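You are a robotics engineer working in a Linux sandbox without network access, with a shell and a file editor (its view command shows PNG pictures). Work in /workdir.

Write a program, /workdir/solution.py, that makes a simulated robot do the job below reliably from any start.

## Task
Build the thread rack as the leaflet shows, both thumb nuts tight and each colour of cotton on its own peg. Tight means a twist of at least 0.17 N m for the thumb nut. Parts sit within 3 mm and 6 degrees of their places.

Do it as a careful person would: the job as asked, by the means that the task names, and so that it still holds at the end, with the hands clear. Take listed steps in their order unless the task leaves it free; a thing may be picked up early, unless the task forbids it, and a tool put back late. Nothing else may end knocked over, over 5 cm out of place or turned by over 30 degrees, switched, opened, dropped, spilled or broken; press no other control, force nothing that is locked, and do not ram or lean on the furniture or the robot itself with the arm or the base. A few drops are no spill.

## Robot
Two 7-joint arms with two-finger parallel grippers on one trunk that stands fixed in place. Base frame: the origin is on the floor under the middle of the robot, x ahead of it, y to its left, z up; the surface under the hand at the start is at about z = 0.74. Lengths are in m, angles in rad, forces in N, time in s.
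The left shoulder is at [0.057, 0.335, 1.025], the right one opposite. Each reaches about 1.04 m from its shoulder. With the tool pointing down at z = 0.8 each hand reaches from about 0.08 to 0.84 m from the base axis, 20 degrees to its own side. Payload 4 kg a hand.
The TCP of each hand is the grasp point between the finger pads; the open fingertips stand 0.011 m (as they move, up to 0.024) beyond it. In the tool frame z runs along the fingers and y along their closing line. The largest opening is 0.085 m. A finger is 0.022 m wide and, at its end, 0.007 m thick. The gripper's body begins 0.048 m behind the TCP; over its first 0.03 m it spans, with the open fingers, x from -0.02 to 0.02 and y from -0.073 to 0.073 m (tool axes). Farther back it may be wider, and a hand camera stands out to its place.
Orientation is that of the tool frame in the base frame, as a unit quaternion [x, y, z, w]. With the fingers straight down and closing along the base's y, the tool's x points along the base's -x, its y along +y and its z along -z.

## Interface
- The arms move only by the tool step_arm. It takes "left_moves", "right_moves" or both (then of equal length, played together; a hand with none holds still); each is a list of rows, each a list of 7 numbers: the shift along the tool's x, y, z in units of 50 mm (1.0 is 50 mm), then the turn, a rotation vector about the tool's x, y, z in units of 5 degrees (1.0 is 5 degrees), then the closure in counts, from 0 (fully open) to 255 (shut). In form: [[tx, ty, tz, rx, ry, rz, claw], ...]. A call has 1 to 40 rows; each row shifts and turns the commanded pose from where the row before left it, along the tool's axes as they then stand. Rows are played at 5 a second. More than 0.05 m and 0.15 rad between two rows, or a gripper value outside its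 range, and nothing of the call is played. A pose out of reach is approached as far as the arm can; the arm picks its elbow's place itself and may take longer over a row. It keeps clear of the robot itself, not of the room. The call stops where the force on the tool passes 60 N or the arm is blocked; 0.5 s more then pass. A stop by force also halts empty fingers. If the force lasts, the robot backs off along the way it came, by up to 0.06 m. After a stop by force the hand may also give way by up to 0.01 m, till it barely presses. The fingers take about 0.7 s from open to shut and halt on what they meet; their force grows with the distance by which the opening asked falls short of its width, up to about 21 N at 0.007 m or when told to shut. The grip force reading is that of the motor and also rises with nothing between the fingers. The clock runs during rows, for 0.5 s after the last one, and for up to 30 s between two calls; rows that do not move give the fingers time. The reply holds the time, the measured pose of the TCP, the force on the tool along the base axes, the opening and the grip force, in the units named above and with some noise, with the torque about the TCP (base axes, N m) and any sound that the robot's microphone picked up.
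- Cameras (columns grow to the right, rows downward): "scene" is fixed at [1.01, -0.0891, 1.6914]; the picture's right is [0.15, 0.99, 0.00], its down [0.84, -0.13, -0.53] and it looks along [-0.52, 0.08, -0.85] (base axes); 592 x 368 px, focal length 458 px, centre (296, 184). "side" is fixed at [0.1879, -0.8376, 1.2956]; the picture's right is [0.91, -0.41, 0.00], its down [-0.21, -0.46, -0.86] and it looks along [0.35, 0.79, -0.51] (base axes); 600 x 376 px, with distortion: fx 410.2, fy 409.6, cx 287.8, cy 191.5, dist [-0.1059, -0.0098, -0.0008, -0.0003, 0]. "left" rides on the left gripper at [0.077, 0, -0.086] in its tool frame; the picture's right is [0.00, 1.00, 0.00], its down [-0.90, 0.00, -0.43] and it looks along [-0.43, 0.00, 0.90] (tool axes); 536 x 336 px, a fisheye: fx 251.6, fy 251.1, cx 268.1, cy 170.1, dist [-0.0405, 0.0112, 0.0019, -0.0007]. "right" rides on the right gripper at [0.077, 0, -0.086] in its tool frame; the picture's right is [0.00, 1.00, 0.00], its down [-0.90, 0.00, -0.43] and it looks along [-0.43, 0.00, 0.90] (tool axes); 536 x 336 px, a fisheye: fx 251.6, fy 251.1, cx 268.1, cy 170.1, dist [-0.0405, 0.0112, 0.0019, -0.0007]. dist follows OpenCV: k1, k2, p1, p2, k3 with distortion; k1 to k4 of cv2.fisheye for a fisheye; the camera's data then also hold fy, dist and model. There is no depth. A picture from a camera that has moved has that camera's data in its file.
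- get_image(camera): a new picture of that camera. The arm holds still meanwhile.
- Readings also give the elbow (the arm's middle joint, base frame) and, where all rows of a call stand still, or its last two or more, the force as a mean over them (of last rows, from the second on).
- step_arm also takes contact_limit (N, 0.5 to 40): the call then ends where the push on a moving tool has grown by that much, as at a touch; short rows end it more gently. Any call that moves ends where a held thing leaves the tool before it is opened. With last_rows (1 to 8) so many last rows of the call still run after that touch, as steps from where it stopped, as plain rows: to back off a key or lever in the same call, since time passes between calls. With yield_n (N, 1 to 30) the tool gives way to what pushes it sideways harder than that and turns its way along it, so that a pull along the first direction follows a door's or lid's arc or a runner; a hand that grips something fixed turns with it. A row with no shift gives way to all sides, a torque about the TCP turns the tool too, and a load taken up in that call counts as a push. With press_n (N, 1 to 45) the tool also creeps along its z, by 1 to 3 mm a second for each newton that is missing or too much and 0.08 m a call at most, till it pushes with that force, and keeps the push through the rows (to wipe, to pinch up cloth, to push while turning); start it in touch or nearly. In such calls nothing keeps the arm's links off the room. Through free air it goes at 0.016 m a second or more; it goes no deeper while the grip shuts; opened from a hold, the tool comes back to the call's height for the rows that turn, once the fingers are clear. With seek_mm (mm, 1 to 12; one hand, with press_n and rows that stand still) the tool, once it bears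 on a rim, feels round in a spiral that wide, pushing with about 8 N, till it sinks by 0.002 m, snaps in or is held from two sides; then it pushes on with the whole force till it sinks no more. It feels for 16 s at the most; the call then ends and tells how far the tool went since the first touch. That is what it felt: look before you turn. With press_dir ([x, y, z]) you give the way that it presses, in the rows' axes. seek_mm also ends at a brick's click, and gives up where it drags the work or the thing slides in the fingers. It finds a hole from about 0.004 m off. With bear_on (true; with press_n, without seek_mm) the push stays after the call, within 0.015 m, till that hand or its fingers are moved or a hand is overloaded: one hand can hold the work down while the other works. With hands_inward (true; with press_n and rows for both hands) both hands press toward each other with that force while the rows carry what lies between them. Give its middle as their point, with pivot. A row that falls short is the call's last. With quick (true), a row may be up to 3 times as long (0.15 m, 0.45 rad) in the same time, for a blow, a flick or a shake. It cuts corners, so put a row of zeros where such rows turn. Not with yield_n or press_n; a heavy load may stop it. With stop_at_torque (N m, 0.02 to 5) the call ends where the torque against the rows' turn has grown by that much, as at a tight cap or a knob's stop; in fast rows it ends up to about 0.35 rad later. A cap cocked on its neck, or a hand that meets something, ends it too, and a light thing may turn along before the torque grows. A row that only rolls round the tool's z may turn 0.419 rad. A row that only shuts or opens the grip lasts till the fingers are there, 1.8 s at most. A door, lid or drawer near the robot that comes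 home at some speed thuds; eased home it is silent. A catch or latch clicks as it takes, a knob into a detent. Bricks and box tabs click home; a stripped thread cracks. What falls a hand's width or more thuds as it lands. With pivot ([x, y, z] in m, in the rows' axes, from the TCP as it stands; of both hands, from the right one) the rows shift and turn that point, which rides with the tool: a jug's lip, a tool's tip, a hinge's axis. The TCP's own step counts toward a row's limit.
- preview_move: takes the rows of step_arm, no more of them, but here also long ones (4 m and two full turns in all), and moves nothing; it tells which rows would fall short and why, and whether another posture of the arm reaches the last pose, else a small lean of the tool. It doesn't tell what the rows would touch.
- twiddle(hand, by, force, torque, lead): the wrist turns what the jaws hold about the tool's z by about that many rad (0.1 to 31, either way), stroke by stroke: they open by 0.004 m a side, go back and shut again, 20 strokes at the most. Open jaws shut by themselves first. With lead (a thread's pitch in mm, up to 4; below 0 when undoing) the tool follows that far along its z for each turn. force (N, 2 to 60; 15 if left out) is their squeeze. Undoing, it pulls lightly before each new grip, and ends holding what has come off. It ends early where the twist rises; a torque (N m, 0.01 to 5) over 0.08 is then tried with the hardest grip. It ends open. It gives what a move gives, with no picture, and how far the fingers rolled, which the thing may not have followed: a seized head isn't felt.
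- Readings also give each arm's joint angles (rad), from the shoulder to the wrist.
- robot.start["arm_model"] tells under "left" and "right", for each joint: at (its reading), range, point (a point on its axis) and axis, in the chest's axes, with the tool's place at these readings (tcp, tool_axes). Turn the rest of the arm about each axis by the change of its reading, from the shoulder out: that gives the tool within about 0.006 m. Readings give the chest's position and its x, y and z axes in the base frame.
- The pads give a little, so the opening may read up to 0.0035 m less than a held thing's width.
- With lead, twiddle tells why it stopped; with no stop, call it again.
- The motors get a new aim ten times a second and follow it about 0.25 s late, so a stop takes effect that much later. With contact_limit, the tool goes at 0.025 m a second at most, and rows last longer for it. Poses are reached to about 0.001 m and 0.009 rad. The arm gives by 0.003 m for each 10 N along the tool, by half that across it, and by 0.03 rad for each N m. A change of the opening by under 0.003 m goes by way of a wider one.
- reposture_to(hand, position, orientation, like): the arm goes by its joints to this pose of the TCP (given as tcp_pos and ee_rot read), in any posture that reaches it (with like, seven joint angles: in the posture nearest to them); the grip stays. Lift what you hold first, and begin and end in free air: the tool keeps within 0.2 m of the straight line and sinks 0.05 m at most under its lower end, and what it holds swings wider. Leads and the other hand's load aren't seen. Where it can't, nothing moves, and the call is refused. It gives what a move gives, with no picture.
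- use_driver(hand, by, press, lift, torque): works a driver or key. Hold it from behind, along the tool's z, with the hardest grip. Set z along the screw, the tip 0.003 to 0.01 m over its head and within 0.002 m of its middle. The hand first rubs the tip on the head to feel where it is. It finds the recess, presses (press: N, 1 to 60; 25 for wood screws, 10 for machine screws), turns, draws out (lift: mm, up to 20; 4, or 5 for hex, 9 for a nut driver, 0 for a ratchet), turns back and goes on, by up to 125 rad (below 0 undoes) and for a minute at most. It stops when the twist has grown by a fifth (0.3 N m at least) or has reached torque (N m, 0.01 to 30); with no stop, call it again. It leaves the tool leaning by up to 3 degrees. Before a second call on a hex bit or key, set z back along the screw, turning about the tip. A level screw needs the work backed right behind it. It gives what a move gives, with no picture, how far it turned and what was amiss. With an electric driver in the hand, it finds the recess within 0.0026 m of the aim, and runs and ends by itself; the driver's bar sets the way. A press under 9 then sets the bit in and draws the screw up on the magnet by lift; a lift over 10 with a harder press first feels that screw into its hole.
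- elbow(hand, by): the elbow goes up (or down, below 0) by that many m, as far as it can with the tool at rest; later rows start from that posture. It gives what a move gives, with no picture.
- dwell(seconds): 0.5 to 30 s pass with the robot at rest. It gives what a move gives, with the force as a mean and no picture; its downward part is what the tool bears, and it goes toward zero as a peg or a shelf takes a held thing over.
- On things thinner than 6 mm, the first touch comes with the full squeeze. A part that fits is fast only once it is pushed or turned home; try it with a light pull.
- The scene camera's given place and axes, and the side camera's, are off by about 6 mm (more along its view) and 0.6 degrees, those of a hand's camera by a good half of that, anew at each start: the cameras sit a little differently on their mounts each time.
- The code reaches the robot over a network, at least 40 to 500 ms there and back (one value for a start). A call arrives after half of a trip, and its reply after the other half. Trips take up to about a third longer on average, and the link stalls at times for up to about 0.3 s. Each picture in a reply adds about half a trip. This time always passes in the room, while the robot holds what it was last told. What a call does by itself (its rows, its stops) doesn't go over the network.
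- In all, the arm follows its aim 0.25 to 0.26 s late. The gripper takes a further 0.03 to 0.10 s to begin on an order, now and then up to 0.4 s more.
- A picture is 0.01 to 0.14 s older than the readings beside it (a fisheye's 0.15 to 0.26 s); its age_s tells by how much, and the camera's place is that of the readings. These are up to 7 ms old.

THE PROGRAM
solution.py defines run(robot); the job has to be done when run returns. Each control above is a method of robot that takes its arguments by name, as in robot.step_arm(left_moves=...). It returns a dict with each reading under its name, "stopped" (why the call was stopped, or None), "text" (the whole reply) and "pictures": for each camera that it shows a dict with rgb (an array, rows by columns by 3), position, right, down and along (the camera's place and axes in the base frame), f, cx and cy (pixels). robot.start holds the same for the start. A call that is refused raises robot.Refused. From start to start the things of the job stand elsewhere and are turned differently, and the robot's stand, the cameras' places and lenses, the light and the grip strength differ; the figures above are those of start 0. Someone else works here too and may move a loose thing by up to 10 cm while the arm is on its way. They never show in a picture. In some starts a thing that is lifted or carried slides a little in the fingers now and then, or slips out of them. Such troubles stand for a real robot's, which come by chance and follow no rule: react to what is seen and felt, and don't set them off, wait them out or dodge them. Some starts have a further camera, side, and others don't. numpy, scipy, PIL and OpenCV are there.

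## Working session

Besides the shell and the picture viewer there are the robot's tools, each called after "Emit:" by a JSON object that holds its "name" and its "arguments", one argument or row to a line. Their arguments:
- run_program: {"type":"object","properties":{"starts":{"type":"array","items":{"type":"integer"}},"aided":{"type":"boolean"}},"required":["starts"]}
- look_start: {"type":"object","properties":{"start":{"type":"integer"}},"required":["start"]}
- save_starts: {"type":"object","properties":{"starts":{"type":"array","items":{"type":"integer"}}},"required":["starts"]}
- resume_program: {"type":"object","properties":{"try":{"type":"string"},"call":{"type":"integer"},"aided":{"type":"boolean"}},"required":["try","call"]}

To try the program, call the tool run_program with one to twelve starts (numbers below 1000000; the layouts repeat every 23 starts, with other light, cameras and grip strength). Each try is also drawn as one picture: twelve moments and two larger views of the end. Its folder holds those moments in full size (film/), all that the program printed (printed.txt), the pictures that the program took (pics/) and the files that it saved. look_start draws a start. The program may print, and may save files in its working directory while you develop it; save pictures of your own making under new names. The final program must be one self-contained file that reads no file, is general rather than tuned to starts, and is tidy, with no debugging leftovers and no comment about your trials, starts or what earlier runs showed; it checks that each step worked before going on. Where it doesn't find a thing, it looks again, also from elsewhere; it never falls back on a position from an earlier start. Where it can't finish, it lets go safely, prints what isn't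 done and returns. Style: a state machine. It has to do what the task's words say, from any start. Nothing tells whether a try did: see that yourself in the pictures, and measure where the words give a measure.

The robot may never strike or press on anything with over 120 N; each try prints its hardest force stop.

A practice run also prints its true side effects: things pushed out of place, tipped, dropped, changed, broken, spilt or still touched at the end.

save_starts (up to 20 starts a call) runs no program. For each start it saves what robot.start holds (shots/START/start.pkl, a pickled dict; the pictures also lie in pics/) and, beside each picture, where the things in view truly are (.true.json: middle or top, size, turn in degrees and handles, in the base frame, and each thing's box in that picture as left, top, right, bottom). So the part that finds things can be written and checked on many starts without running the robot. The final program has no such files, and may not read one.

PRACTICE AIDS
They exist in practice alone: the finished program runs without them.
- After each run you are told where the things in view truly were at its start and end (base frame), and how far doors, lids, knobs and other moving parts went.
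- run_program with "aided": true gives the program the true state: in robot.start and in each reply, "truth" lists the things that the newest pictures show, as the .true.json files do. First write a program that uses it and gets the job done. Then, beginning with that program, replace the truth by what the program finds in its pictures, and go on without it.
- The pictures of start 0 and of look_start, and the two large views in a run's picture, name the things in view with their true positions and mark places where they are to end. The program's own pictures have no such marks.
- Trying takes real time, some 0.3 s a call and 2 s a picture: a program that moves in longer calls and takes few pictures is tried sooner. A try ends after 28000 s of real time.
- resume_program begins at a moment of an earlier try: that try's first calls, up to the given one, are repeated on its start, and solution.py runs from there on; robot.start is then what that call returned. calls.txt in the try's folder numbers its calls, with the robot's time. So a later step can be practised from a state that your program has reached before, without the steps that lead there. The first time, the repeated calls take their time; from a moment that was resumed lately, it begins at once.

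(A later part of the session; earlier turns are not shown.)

```bash
cd /workdir && cat src/00_head.py src/01_dbg.py src/10_solids.py src/20_parts.py
```

```text
"""Builds the thread rack of the leaflet with two arms.

The hand cameras are calibrated on the holes of the kit, every part is found by fitting its
model to the edges in the pictures, and every grasp is chosen for reach and clearance.
A state machine (class Job) takes the leaflet's steps in order and checks each one.
"""
import functools
import itertools
import re
from dataclasses import dataclass, field

import cv2
import numpy as np
from scipy import ndimage
from scipy.linalg import block_diag
from scipy.optimize import least_squares, linear_sum_assignment
from scipy.spatial import Delaunay
from scipy.spatial.transform import Rotation

cv2.setNumThreads(1)

MM = 0.001
X, Y, Z = np.eye(3)


class Trouble(Exception):
    """A step did not work out; the state machine decides how to go on."""


class Blocked(Trouble):
    """A hand cannot get where it should; nothing has been touched."""


class Missing(Trouble):
    """No part that could serve is known."""


# ---------------------------------------------------------------- geometry

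def unit(v):
    v = np.asarray(v, float)
    return v / np.maximum(np.linalg.norm(v, axis=-1, keepdims=True), 1e-12)


def frame(origin=(0, 0, 0), axes=None):
    pose = np.eye(4)
    pose[:3, 3] = origin
    if axes is not None:
        pose[:3, :3] = axes
    return pose


def turn(vector):
    return frame(axes=cv2.Rodrigues(np.asarray(vector, float))[0])


def frame_zx(origin, z, x):
    """The pose with this z axis whose x axis is nearest to x."""
    z = unit(z)
    y = unit(np.cross(z, x))
    return frame(origin, np.column_stack([np.cross(y, z), y, z]))


def level_frame(origin, yaw):
    return frame(origin) @ turn(yaw * Z)


def inverse(pose):
    return frame(-pose[:3, :3].T @ pose[:3, 3], pose[:3, :3].T)


def apply(pose, points):
    return np.asarray(points) @ pose[:3, :3].T + pose[:3, 3]


def shifted(pose, by):
    return frame(pose[:3, 3] + by, pose[:3, :3])


def rotation_vector(pose):
    return Rotation.from_matrix(pose[:3, :3]).as_rotvec()


def gap(a, b):
    """Distance and angle between two poses."""
    cosine = (np.trace(a[:3, :3].T @ b[:3, :3]) - 1) / 2
    return np.linalg.norm(a[:3, 3] - b[:3, 3]), np.arccos(np.clip(cosine, -1, 1))


def between(a, b, share):
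    pose = a @ turn(share * rotation_vector(inverse(a) @ b))
    pose[:3, 3] = a[:3, 3] + share * (b[:3, 3] - a[:3, 3])
    return pose


def heading(angle):
    return np.array([np.cos(angle), np.sin(angle), 0.0])


def yaw_of(pose):
    return np.arctan2(pose[1, 0], pose[0, 0])


def tilt_of(pose):
    return np.arccos(np.clip(pose[2, 2], -1, 1))


def wrapped(angle):
    return (angle + np.pi) % (2 * np.pi) - np.pi


def across(direction):
    """Some unit vector at right angles to the direction."""
    return unit(np.cross(direction, X if abs(direction[0]) < 0.8 else Y))


def orientations(tilts, bearings, rolls):
    """Orientations whose z leans from straight down by the tilts."""
    return np.array([turn(tilt * heading(2 * np.pi * bearing / bearings)) @ turn(np.pi * Y)
                     @ turn(2 * np.pi * roll / rolls * Z)
                     for tilt in tilts for bearing in range(bearings if tilt else 1) for roll in range(rolls)])
np.set_printoptions(precision=1, suppress=True, linewidth=250)  # DBG
CLOCK = [0, 0, 0]  # DBG
def note(*words):  # DBG
    print("%6.1f c%d p%d" % tuple(CLOCK), *[("%.2f" % w if isinstance(w, (float, np.floating)) else w) for w in words], file=open("notes.txt", "a"))  # DBG
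def deviation(a, b, axes=np.eye(4), shape=None):  # DBG
    middle = np.zeros(3) if shape is None else shape.middle  # DBG
    return np.r_[(apply(b, middle) - apply(a, middle)) @ axes[:3, :3] / MM, np.degrees(rotation_vector(b @ inverse(a))) @ axes[:3, :3]]  # DBG

# ---------------------------------------------------------------- solids

@dataclass
class Solid:
    """A box, or a cylinder along its own z; a domed one shows no rim at its top."""
    pose: np.ndarray
    half: np.ndarray
    round: bool = False
    domed: bool = False

    def moved(self, pose):
        return Solid(pose @ self.pose, self.half, self.round)

    def corners(self):
        if self.round:
            ring = [heading(angle) for angle in np.arange(12) * np.pi / 6]
            return apply(self.pose, [(point + end * Z) * self.half for point in ring for end in (-1, 1)])
        return apply(self.pose, np.array(list(itertools.product((-1, 1), repeat=3))) * self.half)

    def balls(self):
        """Balls (x, y, z, radius) that fill it, and its corners as balls of no size."""
        radius = self.half.min()
        spans = [np.linspace(radius - half, half - radius, 1 + int(np.ceil(1.2 * (half - radius) / radius - 0.05)))
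                 for half in self.half]
        centres = apply(self.pose, list(itertools.product(*spans)))
        corners = self.corners()[:0 if self.round and radius < 4 * MM else None]
        return np.vstack([np.c_[centres, np.full(len(centres), radius)], np.c_[corners, np.zeros(len(corners))]])


def box(xs, ys, zs):
    """A box from its ranges in millimetres."""
    ranges = np.sort(np.array([xs, ys, zs], float), axis=1) * MM
    return Solid(frame(ranges.mean(axis=1)), (ranges[:, 1] - ranges[:, 0]) / 2)


def rod(x, y, zs, diameter, domed=False):
    """An upright cylinder, in millimetres."""
    radius = diameter / 2
    solid = box((x - radius, x + radius), (y - radius, y + radius), zs)
    return Solid(solid.pose, solid.half, True, domed)


def strut(start, end, width, thickness):
    """A link between two points (y, z), in millimetres."""
    start, end = np.r_[0, start] * MM, np.r_[0, end] * MM
    half = np.array([width * MM, thickness * MM, np.linalg.norm(end - start) + thickness * MM]) / 2
    return Solid(frame_zx((start + end) / 2, end - start, X), half)


class Solids:
    """Many solids, for questions of distance and of sight."""

    def __init__(self, solids):
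        self.axes = np.array([solid.pose[:3, :3] for solid in solids]).reshape(-1, 3, 3)
        self.centres = np.array([solid.pose[:3, 3] for solid in solids]).reshape(-1, 3)
        self.half = np.array([solid.half for solid in solids]).reshape(-1, 3)
        self.round = np.array([solid.round for solid in solids], bool)
        self.extent = np.einsum("nij,nj->ni", np.abs(self.axes), self.half)

    def distance(self, balls, within=0.04):
        """The gap between each ball (x, y, z, radius) and the nearest solid, up to a limit."""
        result = np.full(len(balls), within)
        low, high = balls[:, :3] - balls[:, 3:] - within, balls[:, :3] + balls[:, 3:] + within
        near = np.all((self.centres + self.extent > low.min(0)) & (self.centres - self.extent < high.max(0)), axis=1)
        order = np.argsort(low[:, 2])
        low, high = low[order].T.copy(), high[order].T.copy()
        for index in np.flatnonzero(near):
            least, most = self.centres[index] - self.extent[index], self.centres[index] + self.extent[index]
            end = np.searchsorted(low[2], most[2])
            close = order[:end][(low[0, :end] < most[0]) & (high[0, :end] > least[0])
                                & (low[1, :end] < most[1]) & (high[1, :end] > least[1])]
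            if not len(close):
                continue
            local = (balls[close, :3] - self.centres[index]) @ self.axes[index]
            beyond = np.abs(local) - self.half[index]
            if self.round[index]:
                beyond = np.c_[np.hypot(local[:, 0], local[:, 1]) - self.half[index, 0], beyond[:, 2]]
            signed = np.linalg.norm(np.maximum(beyond, 0), axis=1) + np.minimum(beyond.max(axis=1), 0)
            result[close] = np.minimum(result[close], signed - balls[close, 3])
        return result

    def hide(self, eye, points, grow=-0.15 * MM):
        """Which points cannot be seen from the eye."""
        rays, towards = unit(points - eye), self.centres - eye
        ranges = np.linalg.norm(points - eye, axis=1)
        along = rays @ towards.T
        size = np.linalg.norm(self.half, axis=1) + 2 * max(grow, 0)
        ray, solid = np.nonzero((np.sum(towards ** 2, axis=1) - along ** 2 < size ** 2)
                                & (along - size < ranges[:, None]))
        start = np.einsum("ni,nij->nj", -towards, self.axes)[solid]
        step = np.einsum("ni,nij->nj", rays[ray], self.axes[solid]) + 1e-12
        half = self.half[solid] + grow
        first, second = (-half - start) / step, (half - start) / step
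        enter, leave = np.minimum(first, second).max(axis=1), np.maximum(first, second).min(axis=1)
        flat = np.sum(step[:, :2] ** 2, axis=1)
        middle = -np.sum(start[:, :2] * step[:, :2], axis=1) / flat
        chord = middle ** 2 - (np.sum(start[:, :2] ** 2, axis=1) - half[:, 0] ** 2) / flat
        chord = np.where(self.round[solid], np.sign(chord) * np.sqrt(np.abs(chord)), np.inf)
        enter, leave = np.maximum(enter, middle - chord), np.minimum(leave, middle + chord)
        hidden = np.zeros(len(points), bool)
        hidden[ray[(enter < leave) & (leave > 0) & (enter < ranges[ray])]] = True
        return hidden


def as_balls(points):
    return np.c_[points, np.zeros(len(points))]


# ---------------------------------------------------------------- the hand

def fingertip(opening):
    """How far the fingertips stand beyond the tool's point."""
    return np.sqrt(0.05715 ** 2 - (opening / 2 - 0.0049) ** 2) - 0.0324


def finger_solids(opening):
    half, tip = opening / 2 / MM, fingertip(opening) / MM
    knuckle = (58 + 0.1 * half, -64 - 0.55 * half)
    finger = [box((-11, 11), (half, half + 7.5), (tip - 38, tip)),
              box((-14, 14), (half, half + 14), (tip - 50, tip - 36)),
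              strut((half + 8, tip - 47), (half + 24, tip - 51), 28, 14),
              strut((half + 24, tip - 51), knuckle, 24, 14),
              strut((half + 8, tip - 47), (13, -78), 39, 14)]
    return finger + [solid.moved(turn(np.pi * Z)) for solid in finger]


PALM = [box((-16, 16), (-40, 40), (-100, -58))]
HOUSING = [rod(0, 0, (-300, -95), 78), box((-56, -30), (-20, 20), (-120, -84)),
           box((65, 100), (-15, 15), (-114, -82)), box((35, 80), (-45, 45), (-170, -128))]


@functools.lru_cache(maxsize=None)
def hand_balls(millimetres):
    """Balls for the hand at this opening, with more to spare the farther they are from the fingertips."""
    balls = np.vstack([solid.balls() for solid in finger_solids(millimetres * MM) + PALM + HOUSING])
    balls[:, 3] += np.clip(-0.06 * balls[:, 2], 0, 5 * MM)
    return balls


# ---------------------------------------------------------------- the kit

class Shape:
    """A kind of thing: its solids, the edges that it shows and the ways in which it can lie."""

    def __init__(self, name, solids, holes=(), spacing=6, turns=1, two_ended=False):
        self.name, self.solids, self.turns = name, solids, turns
        self.body = Solids(solids)
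        self.corners = np.vstack([solid.corners() for solid in solids])
        self.middle = (self.corners.min(axis=0) + self.corners.max(axis=0)) / 2
        self.size = np.linalg.norm(self.corners - self.middle, axis=1).max()
        self.symmetries = [turn(2 * np.pi * index / turns * Z) for index in range(turns)]
        if two_ended:
            flip = frame(self.middle) @ turn(np.pi * X) @ frame(-self.middle)
            self.symmetries += [flip @ symmetry for symmetry in self.symmetries]
        self.symmetries = np.array(self.symmetries)
        edges, flanks = [], []
        for solid in solids:
            if solid.round:
                centre, (radius, _, half) = solid.pose[:3, 3], solid.half
                edges += [self.rim(centre + end * half * Z, radius) for end in ((-1,) if solid.domed else (-1, 1))]
                flanks += [[*(centre + height * Z), radius, side] for height in self.spread(half, min(spacing, 4) * MM)
                           for side in (-1, 1) if height < half - solid.domed * radius]
            else:
                edges += self.box_edges(solid, spacing * MM)
        edges = np.vstack(edges)
        holes = [self.rim(np.array(hole[:3]) * MM, hole[3] / 2 * MM) for hole in holes]
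        self.edges = np.vstack([edges[self.is_crease(edges)], *holes])
        self.flanks = np.array(flanks).reshape(-1, 5)

    def balls(self):
        return np.vstack([solid.balls() for solid in self.solids])

    def core(self):
        """Points spread through the inside."""
        low, high = self.corners.min(axis=0), self.corners.max(axis=0)
        points = np.array(list(itertools.product(*[middle + self.spread(half, max(half / 6, 4 * MM))
                                                   for middle, half in zip(self.middle, (high - low) / 2)])))
        return np.vstack([points[self.body.distance(as_balls(points)) < 0], self.body.centres])

    @staticmethod
    def spread(half, spacing):
        count = max(1, int(round(2 * half / spacing)))
        return (np.arange(count) + 0.5) / count * 2 * half - half

    @staticmethod
    def rim(centre, radius):
        """Rows of point, direction and outward normal round a level circle."""
        count = 12 if radius < 5 * MM else 24
        outward = np.array([heading(angle) for angle in (np.arange(count) + 0.5) * 2 * np.pi / count])
        return np.c_[centre + radius * outward, np.cross(Z, outward), outward]

    def box_edges(self, solid, spacing):
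        edges = []
        for along, first, second in ((X, Y, Z), (Y, Z, X), (Z, X, Y)):
            if along @ solid.half < 1.5 * MM:
                continue
            for one, other in itertools.product((-1, 1), repeat=2):
                corner = solid.pose[:3, 3] + (one * first + other * second) * solid.half
                edges.append([[*(corner + at * along), *along, *first]
                              for at in self.spread(along @ solid.half, spacing)])
        return edges

    def is_crease(self, edges):
        """True edges have one or three of the four quarters round them filled."""
        points, normal = edges[:, :3], edges[:, 6:]
        other = np.cross(edges[:, 3:6], normal)
        filled = sum(self.body.distance(as_balls(points + 0.1 * MM * (a * normal + b * other))) < 0
                     for a, b in itertools.product((-1, 1), repeat=2))
        return filled % 2 == 1

    def outline(self, eye):
        """Points and directions of the edges and outlines that show from the eye, in own axes."""
        axis, radius, side = self.flanks[:, :3], self.flanks[:, 3:4], self.flanks[:, 4:]
        towards = (eye - axis) * [1, 1, 0]
        share = radius / np.maximum(np.linalg.norm(towards, axis=1, keepdims=True), 1e-9)
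        sideways = side * np.sqrt(np.maximum(1 - share ** 2, 0)) * np.cross(Z, unit(towards))
        flanks = (axis + radius * (share * unit(towards) + sideways))[share[:, 0] < 0.5]
        points = np.vstack([self.edges[:, :3], flanks])
        directions = np.vstack([self.edges[:, 3:6], np.tile(Z, (len(flanks), 1))])
        shown = ~self.body.hide(eye, points)
        return points[shown], directions[shown]

    def resting(self, pose, level):
        """The pose moved up or down until the lowest point is at this level."""
        return shifted(pose, (level - apply(pose, self.corners)[:, 2].min()) * Z)


@dataclass(eq=False)
class Thing:
    shape: Shape
    pose: np.ndarray
    score: float = 0.0
    seen: int = 0
    colour: str = ""
    placed: bool = False

    @property
    def centre(self):
        return apply(self.pose, self.shape.middle)

    @property
    def solids(self):
        return [solid.moved(self.pose) for solid in self.shape.solids]

    def __str__(self):
        return f"{self.colour} {self.shape.name}".strip()


TABLE, BOARD_HEIGHT = 0.74, 16 * MM
STEPS = ((-66, 30), (-14, 58), (38, 86))
KIT_SLOTS = (67.5, 124.5)
PEGS = (-66, -22, 22, 66)
SLOT_X, SLOT_FLOOR, SLOT_TOP = 100, 12, 22
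STUD_Y, POST_TOP, STUD_TOP = 78, 160, 181
RAIL_TOP, PEG_TOP, DOWEL, BAR_TOP = 12, 38, 19, 10
NUT_HEAD = (6.5, 17.3)

BASE = Shape("base", [
    box((-120, 120), (-100, 100), (0, SLOT_FLOOR)), box((-94.5, 94.5), (-100, 100), (SLOT_FLOOR, SLOT_TOP)),
    *[box((s * 105.5, s * 120), (-100, 100), (SLOT_FLOOR, SLOT_TOP)) for s in (-1, 1)],
    *[box((s * 94.5, s * 105.5), (t * 90.5, t * 100), (SLOT_FLOOR, SLOT_TOP)) for s in (-1, 1) for t in (-1, 1)],
    box((-85, 85), (-60, 90), (SLOT_TOP, 26)), box((-35, 35), (-98, -84), (SLOT_TOP, 22.6))], spacing=9)
BOARD = Shape("board", [box((-150, 150), (-120, 120), (0, 16))], spacing=10, turns=2)
SLOTTED = Shape("slotted board", [
    box((-150, 150), (-120, 120), (0, 6)), *[box((-150, 150), (t * 90.5, t * 120), (6, 16)) for t in (-1, 1)],
    *[box(span, (-90.5, 90.5), (6, 16)) for span in ((-150, 62), (73, 119), (130, 150))]], spacing=10)
PINS = Shape("board's pins", [rod(x, y, (16, 26), 5.6) for x in (6, 64, 122) for y in (-87, -29, 29, 87)])
SIDE = Shape("side", [
    *[box((-5, 5), span, (0, top)) for span, (_, top) in zip(((-90, -40), (-40, 12), (12, 66)), STEPS)],
    box((-5, 5), (66, 90), (0, POST_TOP)),
    *[rod(0, y, (top, top + DOWEL), 5.6, True) for y, top in STEPS], rod(0, STUD_Y, (POST_TOP, STUD_TOP), 5.7)])
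RAIL = Shape("rail", [box((-110, 110), (-17, 17), (0, RAIL_TOP)),
                      *[rod(x, 0, (RAIL_TOP, PEG_TOP), 5.6, True) for x in PEGS]],
             holes=[(x, 0, z, 7) for x in (-SLOT_X, SLOT_X) for z in (0, RAIL_TOP)], spacing=7, turns=2)
BAR = Shape("tie bar", [box((-114, 114), (-11, 11), (0, BAR_TOP))],
            holes=[(x, 0, z, 7) for x in (-SLOT_X, SLOT_X) for z in (0, BAR_TOP)], turns=2, two_ended=True)
REEL = Shape("reel", [rod(0, 0, (0, 5), 26), rod(0, 0, (5, 35), 25.2), rod(0, 0, (35, 40), 26)],
             holes=[(0, 0, z, 7.2) for z in (0, 40)], turns=24, two_ended=True)
NUT = Shape("thumb nut", [rod(0, 0, (0, NUT_HEAD[0]), 15.6), rod(0, 0, NUT_HEAD, 26)], holes=[(0, 0, 0, 5.8)], turns=24)
LEAFLET = Shape("leaflet", [box((-210, 210), (0, 297), (-1, 0))], spacing=12)


def lying(shape, ways, heights):
    """Poses from turns about x and y (degrees) and heights of the lowest point (millimetres)."""
    return [shape.resting(turn(np.radians(pitch) * Y) @ turn(np.radians(roll) * X), TABLE + height * MM)
            for roll, pitch in ways for height in heights]


UPRIGHT, ON_EDGE, UPSIDE_DOWN = [(0, 0)], [(90, 0)], [(180, 0)]
LEVELS = (0, 16, 26)
RESTS = {
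    BASE: lying(BASE, UPRIGHT, [0]),
    BOARD: lying(BOARD, UPRIGHT, [0]),
    LEAFLET: lying(LEAFLET, [(60, 0)], [4]),
    SIDE: lying(SIDE, UPRIGHT, (6, 12, *LEVELS)) + lying(SIDE, [(0, 90), (0, -90)], (*LEVELS, 8)),
    RAIL: lying(RAIL, UPRIGHT, (16, 0)) + lying(RAIL, [(0, 6), (27, 0), (14, 0), (12, 5), (-12, 5), (42, 0)], [0])
    + lying(RAIL, UPRIGHT, [26]) + lying(RAIL, [(90, 0), (135, 0)], LEVELS),
    BAR: lying(BAR, UPRIGHT, (16, 0, 26)) + lying(BAR, [(0, 7), (30, 0), (0, 3), (90, 0)], (0, 16)),
    REEL: lying(REEL, UPRIGHT + ON_EDGE, LEVELS) + lying(REEL, [(55, 0), (72, 0), (30, 0)], (0, 16)),
    NUT: lying(NUT, UPRIGHT + UPSIDE_DOWN, LEVELS) + lying(NUT, [(135, 0), (45, 0), (90, 0)], (0, 16)),
}
```

```bash
cd /workdir && cat src/40_arm.py src/50_motion.py
```

```text
# ---------------------------------------------------------------- arms

FULL_OPENING = 0.085
ROW_SHIFT, ROW_TURN = 0.045, 0.14


def claw_for(opening):
    return float(np.clip(255 * (1 - opening / (FULL_OPENING + 0.001)), 0, 255))


class Arm:
    """One arm: its readings, its kinematics and its plain moves."""

    def __init__(self, rig, name):
        self.rig, self.name = rig, name
        self.model = rig.robot.start["arm_model"][name]
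        self.chest = np.array(rig.reply["chest position"], float)
        points = np.array(self.model["point"])
        self.shoulder = self.chest + [points[0][0], points[0][1], points[1][2]]
        self.upper = np.linalg.norm(points[3] - points[1])
        self.fore = np.linalg.norm(points[5] - points[3])
        self.tool = np.linalg.norm(np.array(self.model["tcp"]) - points[5])
        self.roll_sign = np.sign(np.dot(self.model["axis"][6], self.model["tool_axes"][2]))
        self.offset, self.skew = np.zeros(3), np.eye(3)
        self.claw = 0.0
        self.aim = self.pose

    def reading(self, key):
        return np.array(self.rig.reply[f"{self.name}_{key}"], float)

    @property
    def pose(self):
        """The tool's pose: its reading, less the error that the last picture's data showed."""
        axes = Rotation.from_quat(self.reading("ee_rot")).as_matrix()
        return frame(self.reading("tcp_pos") + self.offset, self.skew @ axes)

    @property
    def opening(self):
        return float(self.reading("opening"))

    @property
    def force(self):
        steady = f"{self.name}_mean force" in self.rig.reply
        return self.reading("mean force" if steady else "force")

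    def adopt(self, pose):
        """Takes the tool's pose from a picture, which gives it more exactly than the reading."""
        before = self.pose
        self.offset = pose[:3, 3] - self.reading("tcp_pos")
        self.skew = pose[:3, :3] @ Rotation.from_quat(self.reading("ee_rot")).as_matrix().T
        self.aim = self.aim @ inverse(before) @ pose

    # kinematics

    def posture(self, poses):
        """For poses (n, 4, 4), with the elbow up: spare reach, wrist bend, last joint, elbow, wrist."""
        tool_x, tool_z = poses[:, :3, 0], poses[:, :3, 2]
        wrist = poses[:, :3, 3] - self.tool * tool_z
        length = np.linalg.norm(wrist - self.shoulder, axis=1)
        out = unit(wrist - self.shoulder)
        hinge = unit(np.cross(Z, out))
        used = np.minimum(length, self.upper + self.fore - 1e-6)
        along = (self.upper ** 2 - self.fore ** 2 + used ** 2) / (2 * used)
        rise = np.sqrt(np.maximum(self.upper ** 2 - along ** 2, 0))
        elbow = self.shoulder + along[:, None] * out + rise[:, None] * np.cross(out, hinge)
        forearm = unit(wrist - elbow)
        bend = np.arccos(np.clip(np.sum(forearm * tool_z, axis=1), -1, 1))
        pin = unit(np.cross(forearm, tool_z))
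        pin *= np.where(np.sum(pin * hinge, axis=1) < -0.5, -1, 1)[:, None]
        zero = np.cross(tool_z, pin)
        roll = np.arctan2(np.sum(np.cross(zero, tool_x) * tool_z, axis=1), np.sum(zero * tool_x, axis=1))
        spare = np.minimum(self.upper + self.fore - length, length - 0.27)
        return spare, bend, roll, elbow, wrist

    def forward(self, joints):
        pose = np.eye(4)
        for angle, at, point, axis in zip(joints, self.model["at"], self.model["point"], self.model["axis"]):
            pose = pose @ frame(point) @ turn(unit(axis) * (angle - at)) @ frame(-np.array(point))
        return frame(self.chest) @ pose @ frame(self.model["tcp"], np.array(self.model["tool_axes"]).T)

    def elbow_up_joints(self, pose):
        _, bend, roll, _, wrist = self.posture(pose[None])
        out = wrist[0] - self.shoulder
        swing = np.arctan2(out[1], out[0]) * np.sign(self.model["axis"][0][2])

        def miss(joints):
            error = inverse(pose) @ self.forward(joints)
            return np.r_[error[:3, 3], 0.3 * rotation_vector(error), joints[2]]

        return least_squares(miss, [swing, 0.5, 0, 1.3, 0, bend[0], self.roll_sign * roll[0]]).x

    def strain(self, poses):
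        """What the poses cost the arm; infinite where it cannot take them."""
        spare, bend, roll, _, _ = self.posture(poses)
        cost = (2 * np.exp(-np.maximum(spare, 0) / 0.02) + np.exp((bend - 2.0) / 0.12) + 0.7 * np.exp(-bend / 0.2)
                + np.exp((np.abs(roll) - 2.7) / 0.3))
        return np.where((spare > 1.5 * MM) & (bend < 1.99) & (np.abs(roll) < 2.8), cost, np.inf)

    def polar(self, pose):
        """The wrist's bearing, distance and height from the shoulder, the tool's z as seen that way, and its roll."""
        out = pose[:3, 3] - self.tool * pose[:3, 2] - self.shoulder
        bearing = np.arctan2(out[1], out[0])
        seen = turn(-bearing * Z) @ pose
        roll = yaw_of(inverse(frame_zx(0 * Z, seen[:3, 2], np.cross(seen[:3, 2], Y))) @ seen)
        return np.array([bearing, np.hypot(out[0], out[1]), out[2], *seen[:3, 2], roll])

    def from_polar(self, polar):
        bearing, distance, height, *tool_z, roll = polar
        seen = frame_zx([distance, 0, height] + self.tool * unit(tool_z), tool_z, np.cross(tool_z, Y))
        return level_frame(self.shoulder, bearing) @ seen @ turn(roll * Z)

    def sweep(self, start, goal, spacing=0.025):
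        """Poses on the way round the shoulder to the goal, rolling the way that the last joint allows."""
        first, last = self.polar(start), self.polar(goal)
        for polar, pose in ((first, start), (last, goal)):
            roll = self.posture(pose[None])[2][0]
            polar[6] = roll + wrapped(polar[6] - roll) if abs(polar[6]) > 1.8 and abs(roll) > 1.8 else polar[6]
        if abs(first[6]) > 2.0 and gap(start, self.pose)[1] < 0.5:
            joint = self.roll_sign * self.reading("joint angles")[6]
            first[6] = joint + wrapped(first[6] - joint)
        change = np.abs(last - first)
        length = max(gap(start, goal)[0], 0.17 * (change[6] + change[0]), 0.2 * np.linalg.norm(change[3:6]))
        return np.array([self.from_polar(first + share * (last - first))
                         for share in np.linspace(0, 1, 2 + int(length / spacing))])

    def raised(self, poses, lift):
        """The poses lifted, and moved in or out where that would take them out of reach."""
        out = poses[:, :3, 3] - self.tool * poses[:, :3, 2] - self.shoulder
        length, distance = np.linalg.norm(out, axis=1), np.hypot(out[:, 0], out[:, 1])
        least, most = (np.sqrt(np.maximum(limit ** 2 - (out[:, 2] + lift) ** 2, 0.01))
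                       for limit in (np.minimum(length, 0.3), np.maximum(length, self.upper + self.fore - 0.015)))
        poses = poses.copy()
        poses[:, :2, 3] += out[:, :2] * (np.clip(distance, least, most) / distance - 1)[:, None]
        poses[:, 2, 3] += lift
        return poses

    # moves

    def rows(self, poses, step, turning):
        """Rows that pass along the poses at an even pace; step is a row's length, for all poses or for each."""
        poses = [self.aim, *poses]
        legs = np.array([gap(a, b) for a, b in zip(poses, poses[1:])])
        clock = np.r_[0, np.cumsum(np.maximum(legs[:, 0] / step, legs[:, 1] / turning) + 1e-6)]
        rows, at = [], self.aim
        for place in np.interp(np.linspace(0, clock[-1], 2 + int(clock[-1]))[1:], clock, np.arange(len(poses))):
            leg = min(int(place), len(legs) - 1)
            following = between(poses[leg], poses[leg + 1], place - leg)
            change = inverse(at) @ following
            rows.append([*(change[:3, 3] / 0.05).tolist(),
                         *(np.degrees(rotation_vector(change)) / 5).tolist(), self.claw])
            at = following
        return rows

    def still(self, count):
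        return [[0.0] * 6 + [self.claw] for _ in range(count)]

    def play(self, rows, **options):
        """Plays rows; returns why the arm was stopped, or None."""
        for first in range(0, len(rows), 40):
            reply = self.rig.call("step_arm", **{f"{self.name}_moves": rows[first:first + 40]}, **options)
            if reply["stopped"]:
                return reply["stopped"]
        return None

    def follow(self, poses, step=ROW_SHIFT, rest=1, wait=0, turning=ROW_TURN, **options):
        """Moves through the poses, between so many still rows; returns why the arm was stopped, or None."""
        stopped = self.play(self.still(wait) + self.rows(poses, step, turning) + self.still(rest), **options)
        distance, angle = gap(self.pose, poses[-1])
        if stopped or options.get("press_n") or distance > 6 * MM or angle > 0.04:
            self.aim = self.pose
        else:
            self.aim = between(poses[-1], self.pose, 0.25)
        return stopped

    def is_at(self, pose, distance=6 * MM, angle=0.04):
        return bool(np.all(np.array(gap(self.pose, pose)) < [distance, angle]))

    def set_opening(self, opening):
        self.claw = claw_for(opening)
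        self.play(self.still(1))

    def shut(self):
        self.claw = 255.0
        self.play(self.still(1))

    def special(self, control, **arguments):
        """A control that leaves the tool at a pose of its own choosing."""
        reply = self.rig.call(control, hand=self.name, **arguments)
        self.aim = self.pose
        return reply

    def reposture(self, pose):
        """Goes by the joints to the pose, with the elbow up."""
        self.special("reposture_to", position=(pose[:3, 3] - self.offset).tolist(),
                     orientation=Rotation.from_matrix(pose[:3, :3]).as_quat().tolist(),
                     like=self.elbow_up_joints(pose).tolist())


# ---------------------------------------------------------------- moving among things

LIFTS = np.arange(14) * 0.025
ROOM = 0.04
GAZES = orientations((0, 0.3, 0.6, 0.9, 1.2), 12, 12)


def cheapest_levels(toll):
    """For each station the level of the cheapest way that climbs at the first and comes down at the last."""
    total, choices = np.cumsum(toll[0]), []
    for station in toll[1:]:
        options = np.array([np.r_[np.inf, total[:-1]] + 0.4, total, np.r_[total[1:], np.inf] + 0.4])
        choices.append(options.argmin(axis=0) - 1)
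        total = options.min(axis=0) + station
    levels = [np.argmin(total + np.cumsum(toll[-1]) - toll[-1])]
    for choice in choices[::-1]:
        levels.append(levels[-1] + choice[levels[-1]])
    return levels[::-1]


class Load:
    """A thing between the fingers; its hold is its pose in the tool's axes."""

    # How far the hold may be off: across the pads, along their closing line, and upward.
    FIRM = (1.0, 0.6, 0.06), (0.008, 0.002, 0.008)
    SLID = (1.0, 0.6, 8), (0.008, 0.002, 0.008)
    SWUNG = (6, 0.6, 6), (0.015, 0.2, 0.015)

    def __init__(self, thing, jaws, hold, upward):
        self.thing, self.jaws, self.hold, self.anchor = thing, jaws, hold, hold
        self.upward, self.best, self.has_slid = upward, 0.55, False

    @property
    def grips(self):
        return Grips(inverse(self.hold)[None], self.jaws[None], np.zeros(1))

    def fitted(self, view, others, hold, upward, freedom, reaches):
        trial = Thing(self.thing.shape, view.tool @ hold)
        axes = frame_zx(0 * Z, upward * [1, 0, 1], np.cross(Y, upward))
        return fit(trial, [view], others, leeway(*freedom, view.tool @ axes, trial.centre), reaches)

    def measure(self, view, others):
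        """Takes the hold from a picture: as it was, unless the thing has plainly slid down or, if long, swung."""
        long, upward = self.thing.shape.size > 0.05, view.tool[2, :3]
        seen = self.fitted(view, others, self.anchor, self.upward, self.FIRM, (4, 2))
        slides = [(0, 0)]
        if seen.score < 0.8 * self.best:
            slides = itertools.product(np.arange(-4, 21, 4) * MM, (0, -0.15, 0.15) if long else (0,))
        slid = max((self.fitted(view, others, frame(-drop * unit(upward * [1, 0, 1])) @ turn(pitch * Y) @ self.anchor,
                                upward, self.SWUNG if long else self.SLID, (6, 3, 2))
                    for drop, pitch in slides), key=lambda trial: trial.score)
        plain = slid.score > seen.score + (0.05 if long else 0.1) and slid.score > 0.3
        note("hold", self.thing, "firm", seen.score, seen.seen, deviation(view.tool @ self.anchor, seen.pose, view.tool, seen.shape), "SLID" if plain else "loose", slid.score, slid.seen, deviation(view.tool @ self.anchor, slid.pose, view.tool, seen.shape))  # DBG
        if plain:
            seen, self.anchor, self.has_slid = slid, inverse(view.tool) @ slid.pose, True
        if plain or seen.score > 0.6 * self.best:
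            self.hold, self.best = inverse(view.tool) @ seen.pose, max(self.best, seen.score)
        self.thing.pose = view.tool @ self.hold
        view.load = Solids([solid.moved(self.hold) for solid in seen.shape.solids])


class Hand(Arm):
    """An arm with its camera and its load, which keeps clear of what has been found."""

    def __init__(self, rig, name):
        super().__init__(rig, name)
        self.camera = Camera()
        self.load = None

    @property
    def other(self):
        return next(hand for hand in self.rig.hands if hand is not self)

    def look(self):
        view = View(self.rig.picture(self.name), self.camera, self.opening)
        self.adopt(view.tool)
        if self.load:
            self.load.measure(view, self.rig.things)
        return view

    def obstacles(self, *without):
        columns = [rod(*hand.shoulder[:2] / MM, (600, 1100), 130) for hand in self.rig.hands]
        return Solids([solid for thing in self.rig.things if thing not in without for solid in thing.solids] + columns)

    def body(self, opening, hold=None, shape=None):
        """Balls, in the tool's axes, for the hand and what it holds."""
        balls = hand_balls(int(round(np.clip(opening, 0, FULL_OPENING) / MM)))
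        if hold is None:
            return balls
        return np.vstack([balls, np.c_[apply(hold, shape.balls[:, :3]), shape.balls[:, 3]]])

    def own_body(self):
        if self.load:
            return self.body(self.opening, self.load.hold, self.load.thing.shape)
        return self.body(max(self.opening, (1 - self.claw / 255) * FULL_OPENING))

    def clearance(self, poses, body, obstacles):
        """For each pose the least gap to an obstacle, and the height of the lowest point over the floor."""
        _, _, _, elbow, wrist = self.posture(poses)
        forearm = wrist[:, None] + np.linspace(0, 1, 5)[:, None] * (elbow - wrist)[:, None]
        centres = np.concatenate([body[:, :3] @ poses[:, :3, :3].transpose(0, 2, 1) + poses[:, None, :3, 3], forearm], 1)
        radii = np.broadcast_to(np.r_[body[:, 3], [0.06] * 5], centres.shape[:2])
        gaps = obstacles.distance(np.c_[centres.reshape(-1, 3), radii.ravel()], ROOM).reshape(radii.shape)
        return gaps.min(axis=1), (centres[..., 2] - radii).min(axis=1) - self.rig.floor

    def route(self, goal):
        """The lowest roomy way to the goal, and the clearance along it."""
        sweep = self.sweep(self.aim, goal)
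        poses = np.stack([self.raised(sweep, lift) for lift in LIFTS], axis=1)
        gaps, height = self.clearance(poses.reshape(-1, 4, 4), self.own_body(), self.obstacles())
        gaps = np.minimum(gaps, height)
        toll = (1 + 40 * (1 - gaps / ROOM) ** 4 + 1000 * (gaps < 0) + 4 * np.clip(1 - height / 0.08, 0, 1)
                + 100 * np.isinf(self.strain(poses.reshape(-1, 4, 4)))).reshape(poses.shape[:2])
        levels = cheapest_levels(toll)
        cells = ([(0, level) for level in range(levels[0])] + list(enumerate(levels))
                 + [(len(sweep) - 1, level) for level in range(levels[-1])[::-1]])
        stations, levels = np.array(cells).T
        gaps = gaps.reshape(toll.shape)[stations, levels]
        if gaps.min() < min(gaps[0], gaps[-1], 0) - 2 * MM:
            raise Blocked(f"there is no free way for the {self.name} hand")
        return poses[stations, levels], gaps

    def go(self, goal, rest=1):
        """Goes over and round things to a pose in free air."""
        for _ in range(2):
            poses, gaps = self.route(goal)
            steps = np.clip(1.2 * ndimage.minimum_filter1d(gaps, 3), 0.012, ROW_SHIFT)
            stopped = self.follow(poses[1:], steps[1:], rest)
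            if stopped:
                raise Trouble(f"the {self.name} hand was stopped on its way: {stopped}")
            if self.is_at(goal):
                return
            self.straighten()
        raise Blocked(f"the {self.name} hand did not reach its goal")

    def straighten(self):
        """Brings the elbow back up where it has drifted aside."""
        if self.posture(self.pose[None])[3][0, 2] - self.reading("elbow")[2] > 0.015:
            self.special("elbow", by=0.2)

    def stance(self, bearing, distance, height, pitch=0.0):
        """A pose by the tool's bearing and distance from the shoulder, with the camera on the far side."""
        out = heading(bearing)
        position = self.shoulder * [1, 1, 0] + distance * out + height * Z
        return frame_zx(position, np.sin(pitch) * out - np.cos(pitch) * Z, out + Z)

    @property
    def berth(self):
        """The pose out to the side in which the arm leaves the table to the other one."""
        return self.stance(1.35 * np.sign(self.shoulder[1]), 0.36, 1.15)

    @property
    def is_parked(self):
        return self.is_at(self.berth, 0.02, 0.1)

    def park(self):
        if not self.is_parked:
            self.go(self.berth)

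    def effort(self, poses):
        """About how many seconds it takes to get to each pose."""
        roll = np.abs(self.posture(poses)[2] - self.posture(self.aim[None])[2])
        lean = np.linalg.norm(poses[:, :3, 2] - self.aim[:3, 2], axis=1)
        return np.maximum(np.linalg.norm(poses[:, :3, 3] - self.aim[:3, 3], axis=1) / 0.2, np.hypot(roll, lean) / 0.7)

    def viewpoints(self, point, distance, flattest=1.0):
        """Poses that aim the camera at the point from this distance, and what they cost the arm."""
        cameras = GAZES @ self.camera.mount
        poses = GAZES.copy()
        poses[:, :3, 3] = point - distance * cameras[:, :3, 2] - cameras[:, :3, 3]
        slant = np.arccos(-cameras[:, 2, 2])
        cost = self.strain(poses)
        usable = (slant <= flattest) & (cost < 1.5)
        return poses[usable], cost[usable]

    def first_free(self, poses, cost, margin=0.025):
        """The cheapest of the poses at which the hand has room, or None."""
        order, body, obstacles = np.argsort(cost), self.own_body(), self.obstacles()
        for first in range(0, len(order), 40):
            batch = poses[order[first:first + 40]]
            gaps, height = self.clearance(batch, body, obstacles)
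            free = np.flatnonzero((gaps >= margin) & (height > 0.06))
            if len(free):
                return batch[free[0]]
        return None

    def outlook(self, point, distance, earlier=(), **slants):
        """A free pose that shows the point: near at hand, from above, and unlike the earlier ones."""
        for farther in (1, 1.2, 1.5, 2):
            poses, cost = self.viewpoints(point, farther * distance, **slants)
            gaze = poses[:, :3, :3] @ self.camera.mount[:3, 2]
            cost = cost + 0.12 * self.effort(poses) + 2 * (1 + gaze[:, 2])
            for pose in earlier:
                cost += 3 * np.exp(-np.linalg.norm(gaze - pose[:3, :3] @ self.camera.mount[:3, 2], axis=1) / 0.4)
                cost += np.exp(-np.linalg.norm(poses[:, :3, 0] - pose[:3, 0], axis=1) / 0.8)
            pose = self.first_free(poses, cost)
            if pose is not None:
                return pose
        return None

    def handicap(self, point):
        """How awkward it is for this hand to look at the point."""
        poses, cost = self.viewpoints(point, 0.32)
        return np.min(cost + 2 * (1 + poses[:, 2, :3] @ self.camera.mount[:3, 2]), initial=9) \
            + 0.3 * np.linalg.norm(point - self.shoulder)


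class Rig:
    """The robot with its newest readings, and the things that have been found."""

    def __init__(self, robot):
        self.robot, self.reply, self.things = robot, robot.start, []
        self.floor, self.area, self.ground = TABLE, None, None
        self.hands = [Hand(self, name) for name in ("left", "right")]

    def call(self, control, **arguments):
        try:
            self.reply = getattr(self.robot, control)(**arguments)
        except self.robot.Refused as refusal:
            raise Trouble(f"{control} was refused: {refusal}") from None
        return self.reply

    def picture(self, camera):
        return self.robot.get_image(camera=camera)["pictures"][camera]

    def all(self, *shapes):
        return [thing for thing in self.things if thing.shape in shapes]

    def on_table(self, points):
        """Whether the points lie where the table is known to be: among the things that stood on it."""
        return self.ground.find_simplex(points[:, :2]) >= 0
```

```bash
cd /workdir && cat src/60_grasps.py src/65_steps.py
```

```text
# ---------------------------------------------------------------- choosing grasps

HOVER = 0.04


@dataclass
class Grips:
    """Ways to hold a shape: the tool's poses in its axes, the jaws (shut on it, and open round it) and their costs."""
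    poses: np.ndarray
    jaws: np.ndarray
    costs: np.ndarray

    def __getitem__(self, chosen):
        return Grips(self.poses[chosen], self.jaws[chosen], self.costs[chosen])


def pinches(shape, closing, width, faces, anchors, pitches, depths, asides=(0,), weight=0.1, extra=0):
    """Holds across a pair of faces: the anchor lies so deep in the pads and so far aside of their middle."""
    tip, sideways = fingertip(width * MM), np.cross(closing, -Z)
    face = np.vstack([apply(solid.pose, list(itertools.product(*[Shape.spread(half, 1.5 * MM) for half in solid.half])))
                      for solid in faces])
    hand = hand_balls(int(width + 12))
    for anchor, pitch, depth, aside in itertools.product(anchors, pitches, depths, asides):
        pose = frame_zx(np.array(anchor) * MM, -Z, sideways) @ turn(np.radians(pitch) * Y) \
            @ frame((aside * MM, 0, depth * MM - tip))
        local = (apply(inverse(pose), face + error * MM * sideways) for error in (-2, 2))
        patches = [points[(np.abs(points[:, 0]) < 10.5 * MM) & (np.abs(points[:, 2] - tip + 0.016) < 0.015)]
                   for points in local]
        bite = min(np.minimum(tip - patch[:, 2], 11 * MM - np.abs(patch[:, 0])).max(initial=0) for patch in patches)
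        if bite < 3 * MM or shape.body.distance(np.c_[apply(pose, hand[:, :3]), hand[:, 3]]).min() < 3 * MM:
            continue
        if shape.body.distance(as_balls(apply(pose, MOUNT[None, :3, 3]))).min() < 0.04:
            continue
        spread = max(min(np.sqrt(patch.var(axis=0).sum()) for patch in patches), 0.1 * MM)
        lever = np.linalg.norm((apply(pose, patches[0].mean(axis=0)) - shape.core.mean(axis=0))[:2])
        if lever * weight < 25 * spread:
            cost = 6 * MM / spread + lever * (weight / 11 / spread + 8) + 3 * np.exp((3 * MM - bite) / (2 * MM))
            yield pose, np.array([width, max(width + 9, 24)]) * MM, cost + extra
            if width > 20 and shape is not SIDE:
                yield pose, np.array([width, width + 4.5]) * MM, cost + extra + 4


@functools.lru_cache(maxsize=None)
def grips_of(shape):
    def pitches(most):
        return range(-most, most + 1, 15)

    def plank(length, width, top):
        return pinches(shape, Y, width, [box((-length, length), (0, 0), (0, top))],
                       [(x, 0, top / 2) for x in (0, -22, 22, -44, 44, -70, 70)], pitches(60), range(-10, 7, 2), weight=0.6)

    if shape is REEL:
        holds = pinches(REEL, Y, 26, [box((0, 0), (0, 0), (0, 40))], [(0, 0, 28)], pitches(120), (1, 5, 9, 14), (-5, 0, 5))
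    elif shape is NUT:
        holds = pinches(NUT, Y, 26, [box((0, 0), (0, 0), NUT_HEAD)], [(0, 0, 12)], pitches(180)[1:], (0, 2, 4, 6, 9),
                        (-8.5, -7, -3.5, 0, 3.5, 7, 8.5))
    elif shape is RAIL:
        holds = list(plank(110, 34, RAIL_TOP))
        for closing, x in itertools.product((X, Y), PEGS[1:3]):
            holds += pinches(RAIL, closing, 5.6, [box((x, x), (0, 0), (RAIL_TOP, PEG_TOP - 3))], [(x, 0, 25)],
                             pitches(75), (4, 9), weight=0.6, extra=4)
    elif shape is BAR:
        holds = plank(114, 22, BAR_TOP)
    else:
        plates = [Solid(solid.pose, solid.half * [0, 1, 1]) for solid in SIDE.solids if not solid.round]
        anchors = [(0, -78, 24), (0, -55, 24), (0, -26, 46), (0, 0, 46), (0, 10, 52), (0, 26, 72), (0, 78, 60), (0, 78, 140)]
        post = [box((-5, 5), (78, 78), (104, 160))]
        holds = [hold for way in (-1, 1) for hold in (
            *pinches(SIDE, way * X, 10, plates, anchors, pitches(90), (2, 7, 14), weight=1.3),
            *pinches(SIDE, way * Y, 24, post, [(0, 78, 135)], pitches(135), (-6, -3, 0, 3, 10), weight=2.0))]
        for way, skew in itertools.product((-1, 1), np.radians([-40, -23, 23, 40])):
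            holds += pinches(SIDE, way * heading(np.pi / 2 + skew), round(24 * np.cos(skew) + 10 * abs(np.sin(skew))), post,
                             [(0, 78, 135)], (-85, -75, -60, 60, 75, 85), (8, 14), weight=2.0, extra=2 + 3 * abs(skew))
    return Grips(*(np.array(column) for column in zip(*holds)))


def backed_off(poses, by=HOVER):
    """The poses drawn back as nearly upward as the plane of the pads allows."""
    closing, poses = poses[..., :3, 1], poses.copy()
    poses[..., :3, 3] += by * unit(Z - closing[..., 2:] * closing)
    return poses


def awkwardness(hand, poses):
    """What it costs to work at the poses: the arm's strain, and the tool's lean."""
    flat = poses.reshape(-1, 4, 4)
    upward = flat[:, 2, :3]
    lean = 0.8 * (1 + upward[:, 2]) + 0.6 * np.maximum(-upward[:, 0], 0) + np.abs(upward[:, 1])
    cost = np.maximum(hand.strain(flat), hand.strain(backed_off(flat))) + lean
    return np.where(np.abs(upward[:, 1]) < 0.7, cost, np.inf).reshape(poses.shape[:-2])


def crowding(gaps):
    return np.where(gaps > MM, 3 * np.exp(-np.abs(gaps) / (2.5 * MM)) + 0.5 * np.exp(-np.abs(gaps) / 0.015), np.inf)


class Options:
    """The poses with which a hand could hold a thing at one place; their costs are made exact only as needed."""

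    def __init__(self, hand, thing, pose, grips):
        self.hand, self.grips, self.obstacles = hand, grips, hand.obstacles(thing)
        self.poses = pose @ thing.shape.symmetries @ grips.poses[:, None]
        self.awkward = awkwardness(hand, self.poses)
        self.cost, self.exact = self.awkward.copy(), np.isinf(self.awkward)
        self.weigh(*np.nonzero(~self.exact), whole=False)

    def weigh(self, rows, columns, whole):
        spreads = self.grips.jaws[rows, 1]
        for spread in np.unique(spreads):
            chosen = rows[spreads == spread], columns[spreads == spread]
            poses, body = self.poses[chosen], self.hand.body(spread)
            if whole:
                gaps = np.min([*self.hand.clearance(poses, body, self.obstacles),
                               *self.hand.clearance(backed_off(poses, HOVER / 2), body, self.obstacles)], axis=0)
            else:
                tips = body[(body[:, 2] > body[:, 2].max() - 1e-6)]
                gaps = np.minimum(*self.hand.clearance(poses, tips, self.obstacles))
            self.cost[chosen] = self.awkward[chosen] + crowding(gaps)
            self.exact[chosen] = whole | np.isinf(self.cost[chosen])

    def refine(self, rows):
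        columns = np.argsort(self.cost[rows], axis=1)[:, :4]
        rows = np.broadcast_to(rows[:, None], columns.shape)
        vague = ~self.exact[rows, columns]
        self.weigh(rows[vague], columns[vague], whole=True)

    def best(self, row):
        return self.poses[row, self.cost[row].argmin()]


def agree(*options, count=1):
    """The cheapest grips that suit all the options: their indices and their costs."""
    while True:
        total = options[0].grips.costs + sum(option.cost.min(axis=1) for option in options)
        order = np.argsort(total)[:count + 15]
        order = order[np.isfinite(total[order])]
        best = order[:count]
        if all(option.exact[best, option.cost[best].argmin(axis=1)].all() for option in options):
            return best, total[best]
        for option in options:
            option.refine(order)


@dataclass
class Move:
    """One carry of a thing: to its place in the rack, or to a stop on the way where it is taken anew."""
    cost: float
    hand: Hand
    thing: Thing
    grasp: np.ndarray
    jaws: np.ndarray
    stop: np.ndarray = None


def carry(hand, thing, start, goal, grips):
    """The best way to carry the thing from one pose to another in one hold, or None."""
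    taking, leaving = Options(hand, thing, start, grips), Options(hand, thing, goal, grips)
    for row, cost in zip(*agree(taking, leaving)):
        return Move(cost + 0.5 * hand.is_parked, hand, thing, taking.best(row), grips.jaws[row])
    return None


def cheapest(moves):
    return min((move for move in moves if move), key=lambda move: move.cost, default=None)


def resting_places(rig, thing):
    """Poses in which the thing could be set down, well supported and clear of the others."""
    shape, others = thing.shape, [other for other in rig.things if other is not thing]
    solids = Solids([solid for other in others for solid in other.solids])
    poses = []
    for rest in lying(shape, UPRIGHT + ON_EDGE * (shape is NUT), LEVELS):
        rest = shifted(rest, -apply(rest, shape.middle) * [1, 1, 0])
        level = apply(rest, shape.corners)[:, 2].min()
        outline = apply(rest, shape.edges[:, :3]) * [1, 1, 0]
        outline = outline[spread_out(outline, 24, 5 * MM)]
        outline = np.vstack([outline + 8 * MM * unit(outline), 0 * Z])
        turns = shape.turns if rest[2, 2] > 0.9 else 1
        places = np.array([level_frame(point * [1, 1, 0], yaw) for point in raster(rig.area, 0.04)
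                           for yaw in np.arange(0, 2 * np.pi / turns - 0.01, np.pi / 6)])
        ground = (outline @ places[:, :3, :3].transpose(0, 2, 1) + places[:, None, :3, 3]).reshape(-1, 3)
        borne = rig.on_table(ground) if level < TABLE + MM else solids.distance(as_balls(ground + (level - MM) * Z)) < 0
        clear = solids.distance(np.c_[ground + (level + 6 * MM) * Z, np.full(len(ground), 5 * MM)]) > 0
        poses += list(places[(borne & clear).reshape(len(places), -1).all(axis=1)] @ rest)
    return np.array(poses).reshape(-1, 4, 4)


def ease(hand, shape, places, grips):
    """For each place the least cost of holding the shape there in one of the grips, whatever is in the way."""
    if not len(grips.costs):
        return np.full(len(places), np.inf)
    symmetries = shape.symmetries[::3 if shape.turns > 2 else 1]
    return np.array([(awkwardness(hand, place @ symmetries @ grips.poses[:, None]).min(axis=1) + grips.costs).min()
                     for place in places])


def workable(hand, thing, pose):
    """A choice of the grips that work at this pose."""
    grips = grips_of(thing.shape)
    rows, _ = agree(Options(hand, thing, pose, grips), count=150)
    return grips[rows]


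def by_way_of_a_stop(rig, thing, goal):
    """The best first move where the thing has to be set down and taken anew, or None."""
    places = resting_places(rig, thing)
    places = places[np.argsort(np.linalg.norm(places[:, :3, 3] - rig.all(BASE)[0].centre, axis=1))][:1200]
    places = places[::1 + len(places) // 300]
    taking, leaving = ({hand: workable(hand, thing, pose) for hand in rig.hands} for pose in (thing.pose, goal))
    promise = sum(np.minimum(np.min([ease(hand, thing.shape, places, grips[::1 + len(grips.costs) // 40])
                                     for hand, grips in choice.items()], axis=0), most)
                  for choice, most in ((taking, np.inf), (leaving, 30)))
    moves = []
    for tried, index in enumerate(np.argsort(promise)[:60]):
        if np.isinf(promise[index]) or (tried >= 10 and any(move.cost < 30 for move in moves)):
            break
        first, second = (cheapest(carry(hand, thing, start, end, grips) for hand, grips in choice.items() if len(grips.costs))
                         for choice, start, end in ((taking, thing.pose, places[index]), (leaving, places[index], goal)))
        if first:
            first.stop = places[index]
            first.cost += second.cost if second else 30 + 10 * tilt_of(first.stop)
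            moves.append(first)
    return cheapest(moves)


def plan(rig, things, goal):
    """The best first move that brings one of the things toward the goal, or None."""
    direct = cheapest(carry(hand, thing, thing.pose, goal, grips_of(thing.shape)) for thing in things for hand in rig.hands)
    if direct and direct.cost < 11:
        return direct
    return cheapest([direct, *(by_way_of_a_stop(rig, thing, goal) for thing in things)])


# ---------------------------------------------------------------- the leaflet's steps

@dataclass
class Joint:
    """How a kind of part meets the rack, in millimetres of the rack's axes.

    Its ends go in one after the other; each is aimed by its inset toward the part's middle,
    and goes in where it misses its opening by less than its window.
    """
    ends: np.ndarray
    depth: float
    windows: tuple = ((1.1, 1.1), (1.1, 1.1))
    insets: tuple = (0, 0)


ONE_END, TWO_ENDS = np.zeros((1, 3)), np.array([-SLOT_X * X, SLOT_X * X])
JOINTS = {SIDE: Joint(np.array([-90 * Y, 90 * Y]), SLOT_TOP - SLOT_FLOOR, ((0.55, 4), (4, 0.8)), (3, 0.5)),
          RAIL: Joint(TWO_ENDS, DOWEL), REEL: Joint(ONE_END, PEG_TOP - RAIL_TOP),
          BAR: Joint(TWO_ENDS, STUD_TOP - POST_TOP), NUT: Joint(ONE_END, STUD_TOP - POST_TOP - BAR_TOP)}


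@dataclass(eq=False)
class Step:
    """One part of the rack: it goes to a point (millimetres) of the part below, or midway between two."""
    name: str
    shape: Shape
    below: tuple = ()
    point: tuple = (0, 0, 0)
    colour: str = ""
    part: Thing = None
    done: bool = False
    failures: int = 0
    inspect_first: bool = False

    @property
    def goal(self):
        poses = [step.part.pose @ frame(np.array(self.point) * MM) for step in self.below]
        if len(poses) == 1:
            return poses[0]
        left, right = (pose[:3, 3] for pose in poses)
        return frame_zx((left + right) / 2, Z, right - left)

    def matched(self, pose):
        """The same placing of the part, with its axes as near to the goal's as its symmetry allows."""
        poses = pose @ self.shape.symmetries
        return poses[np.argmax(np.einsum("nij,ij->n", poses[:, :3, :3], self.goal[:3, :3]))]

    def misses(self, pose):
        """By how much each end of the part at this pose misses its place, in the goal's axes."""
        ends = JOINTS[self.shape].ends * MM
        return apply(inverse(self.goal) @ self.matched(pose), ends) - ends

    def is_met_by(self, pose, distance=2.5 * MM):
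        """Whether the part at this pose is in its place; a nut counts from where it is caught on its stud."""
        misses = self.misses(pose)
        if self.shape is NUT:
            misses[:, 2] -= np.clip(misses[:, 2], 0, 6 * MM)
        return np.linalg.norm(misses, axis=1).max() < distance and tilt_of(self.matched(pose)) < 0.1


def leaflet_steps():
    base = Step("base", BASE)
    sides = [Step(f"{name} side", SIDE, (base,), (x, 0, SLOT_FLOOR)) for name, x in (("left", -SLOT_X), ("right", SLOT_X))]
    rails = [Step(f"{name} rail", RAIL, tuple(sides), (0, y, top)) for name, (y, top) in zip(("bottom", "middle", "top"), STEPS)]
    rows = (("white", "grey", "brown", "black"), ("green", "teal", "blue", "purple"), ("red", "orange", "yellow", "pink"))
    reels = [Step(f"{colour} reel", REEL, (rail,), (x, 0, RAIL_TOP), colour)
             for rail, colours in zip(rails[::-1], rows) for colour, x in zip(colours, PEGS)]
    bar = Step("tie bar", BAR, tuple(sides), (0, STUD_Y, POST_TOP))
    nuts = [Step(f"{side.name.split()[0]} thumb nut", NUT, (side,), (0, STUD_Y, POST_TOP + BAR_TOP)) for side in sides]
    rails[0].inspect_first = bar.inspect_first = True
    return [base, *sides, *rails, *reels, bar, *nuts]
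```

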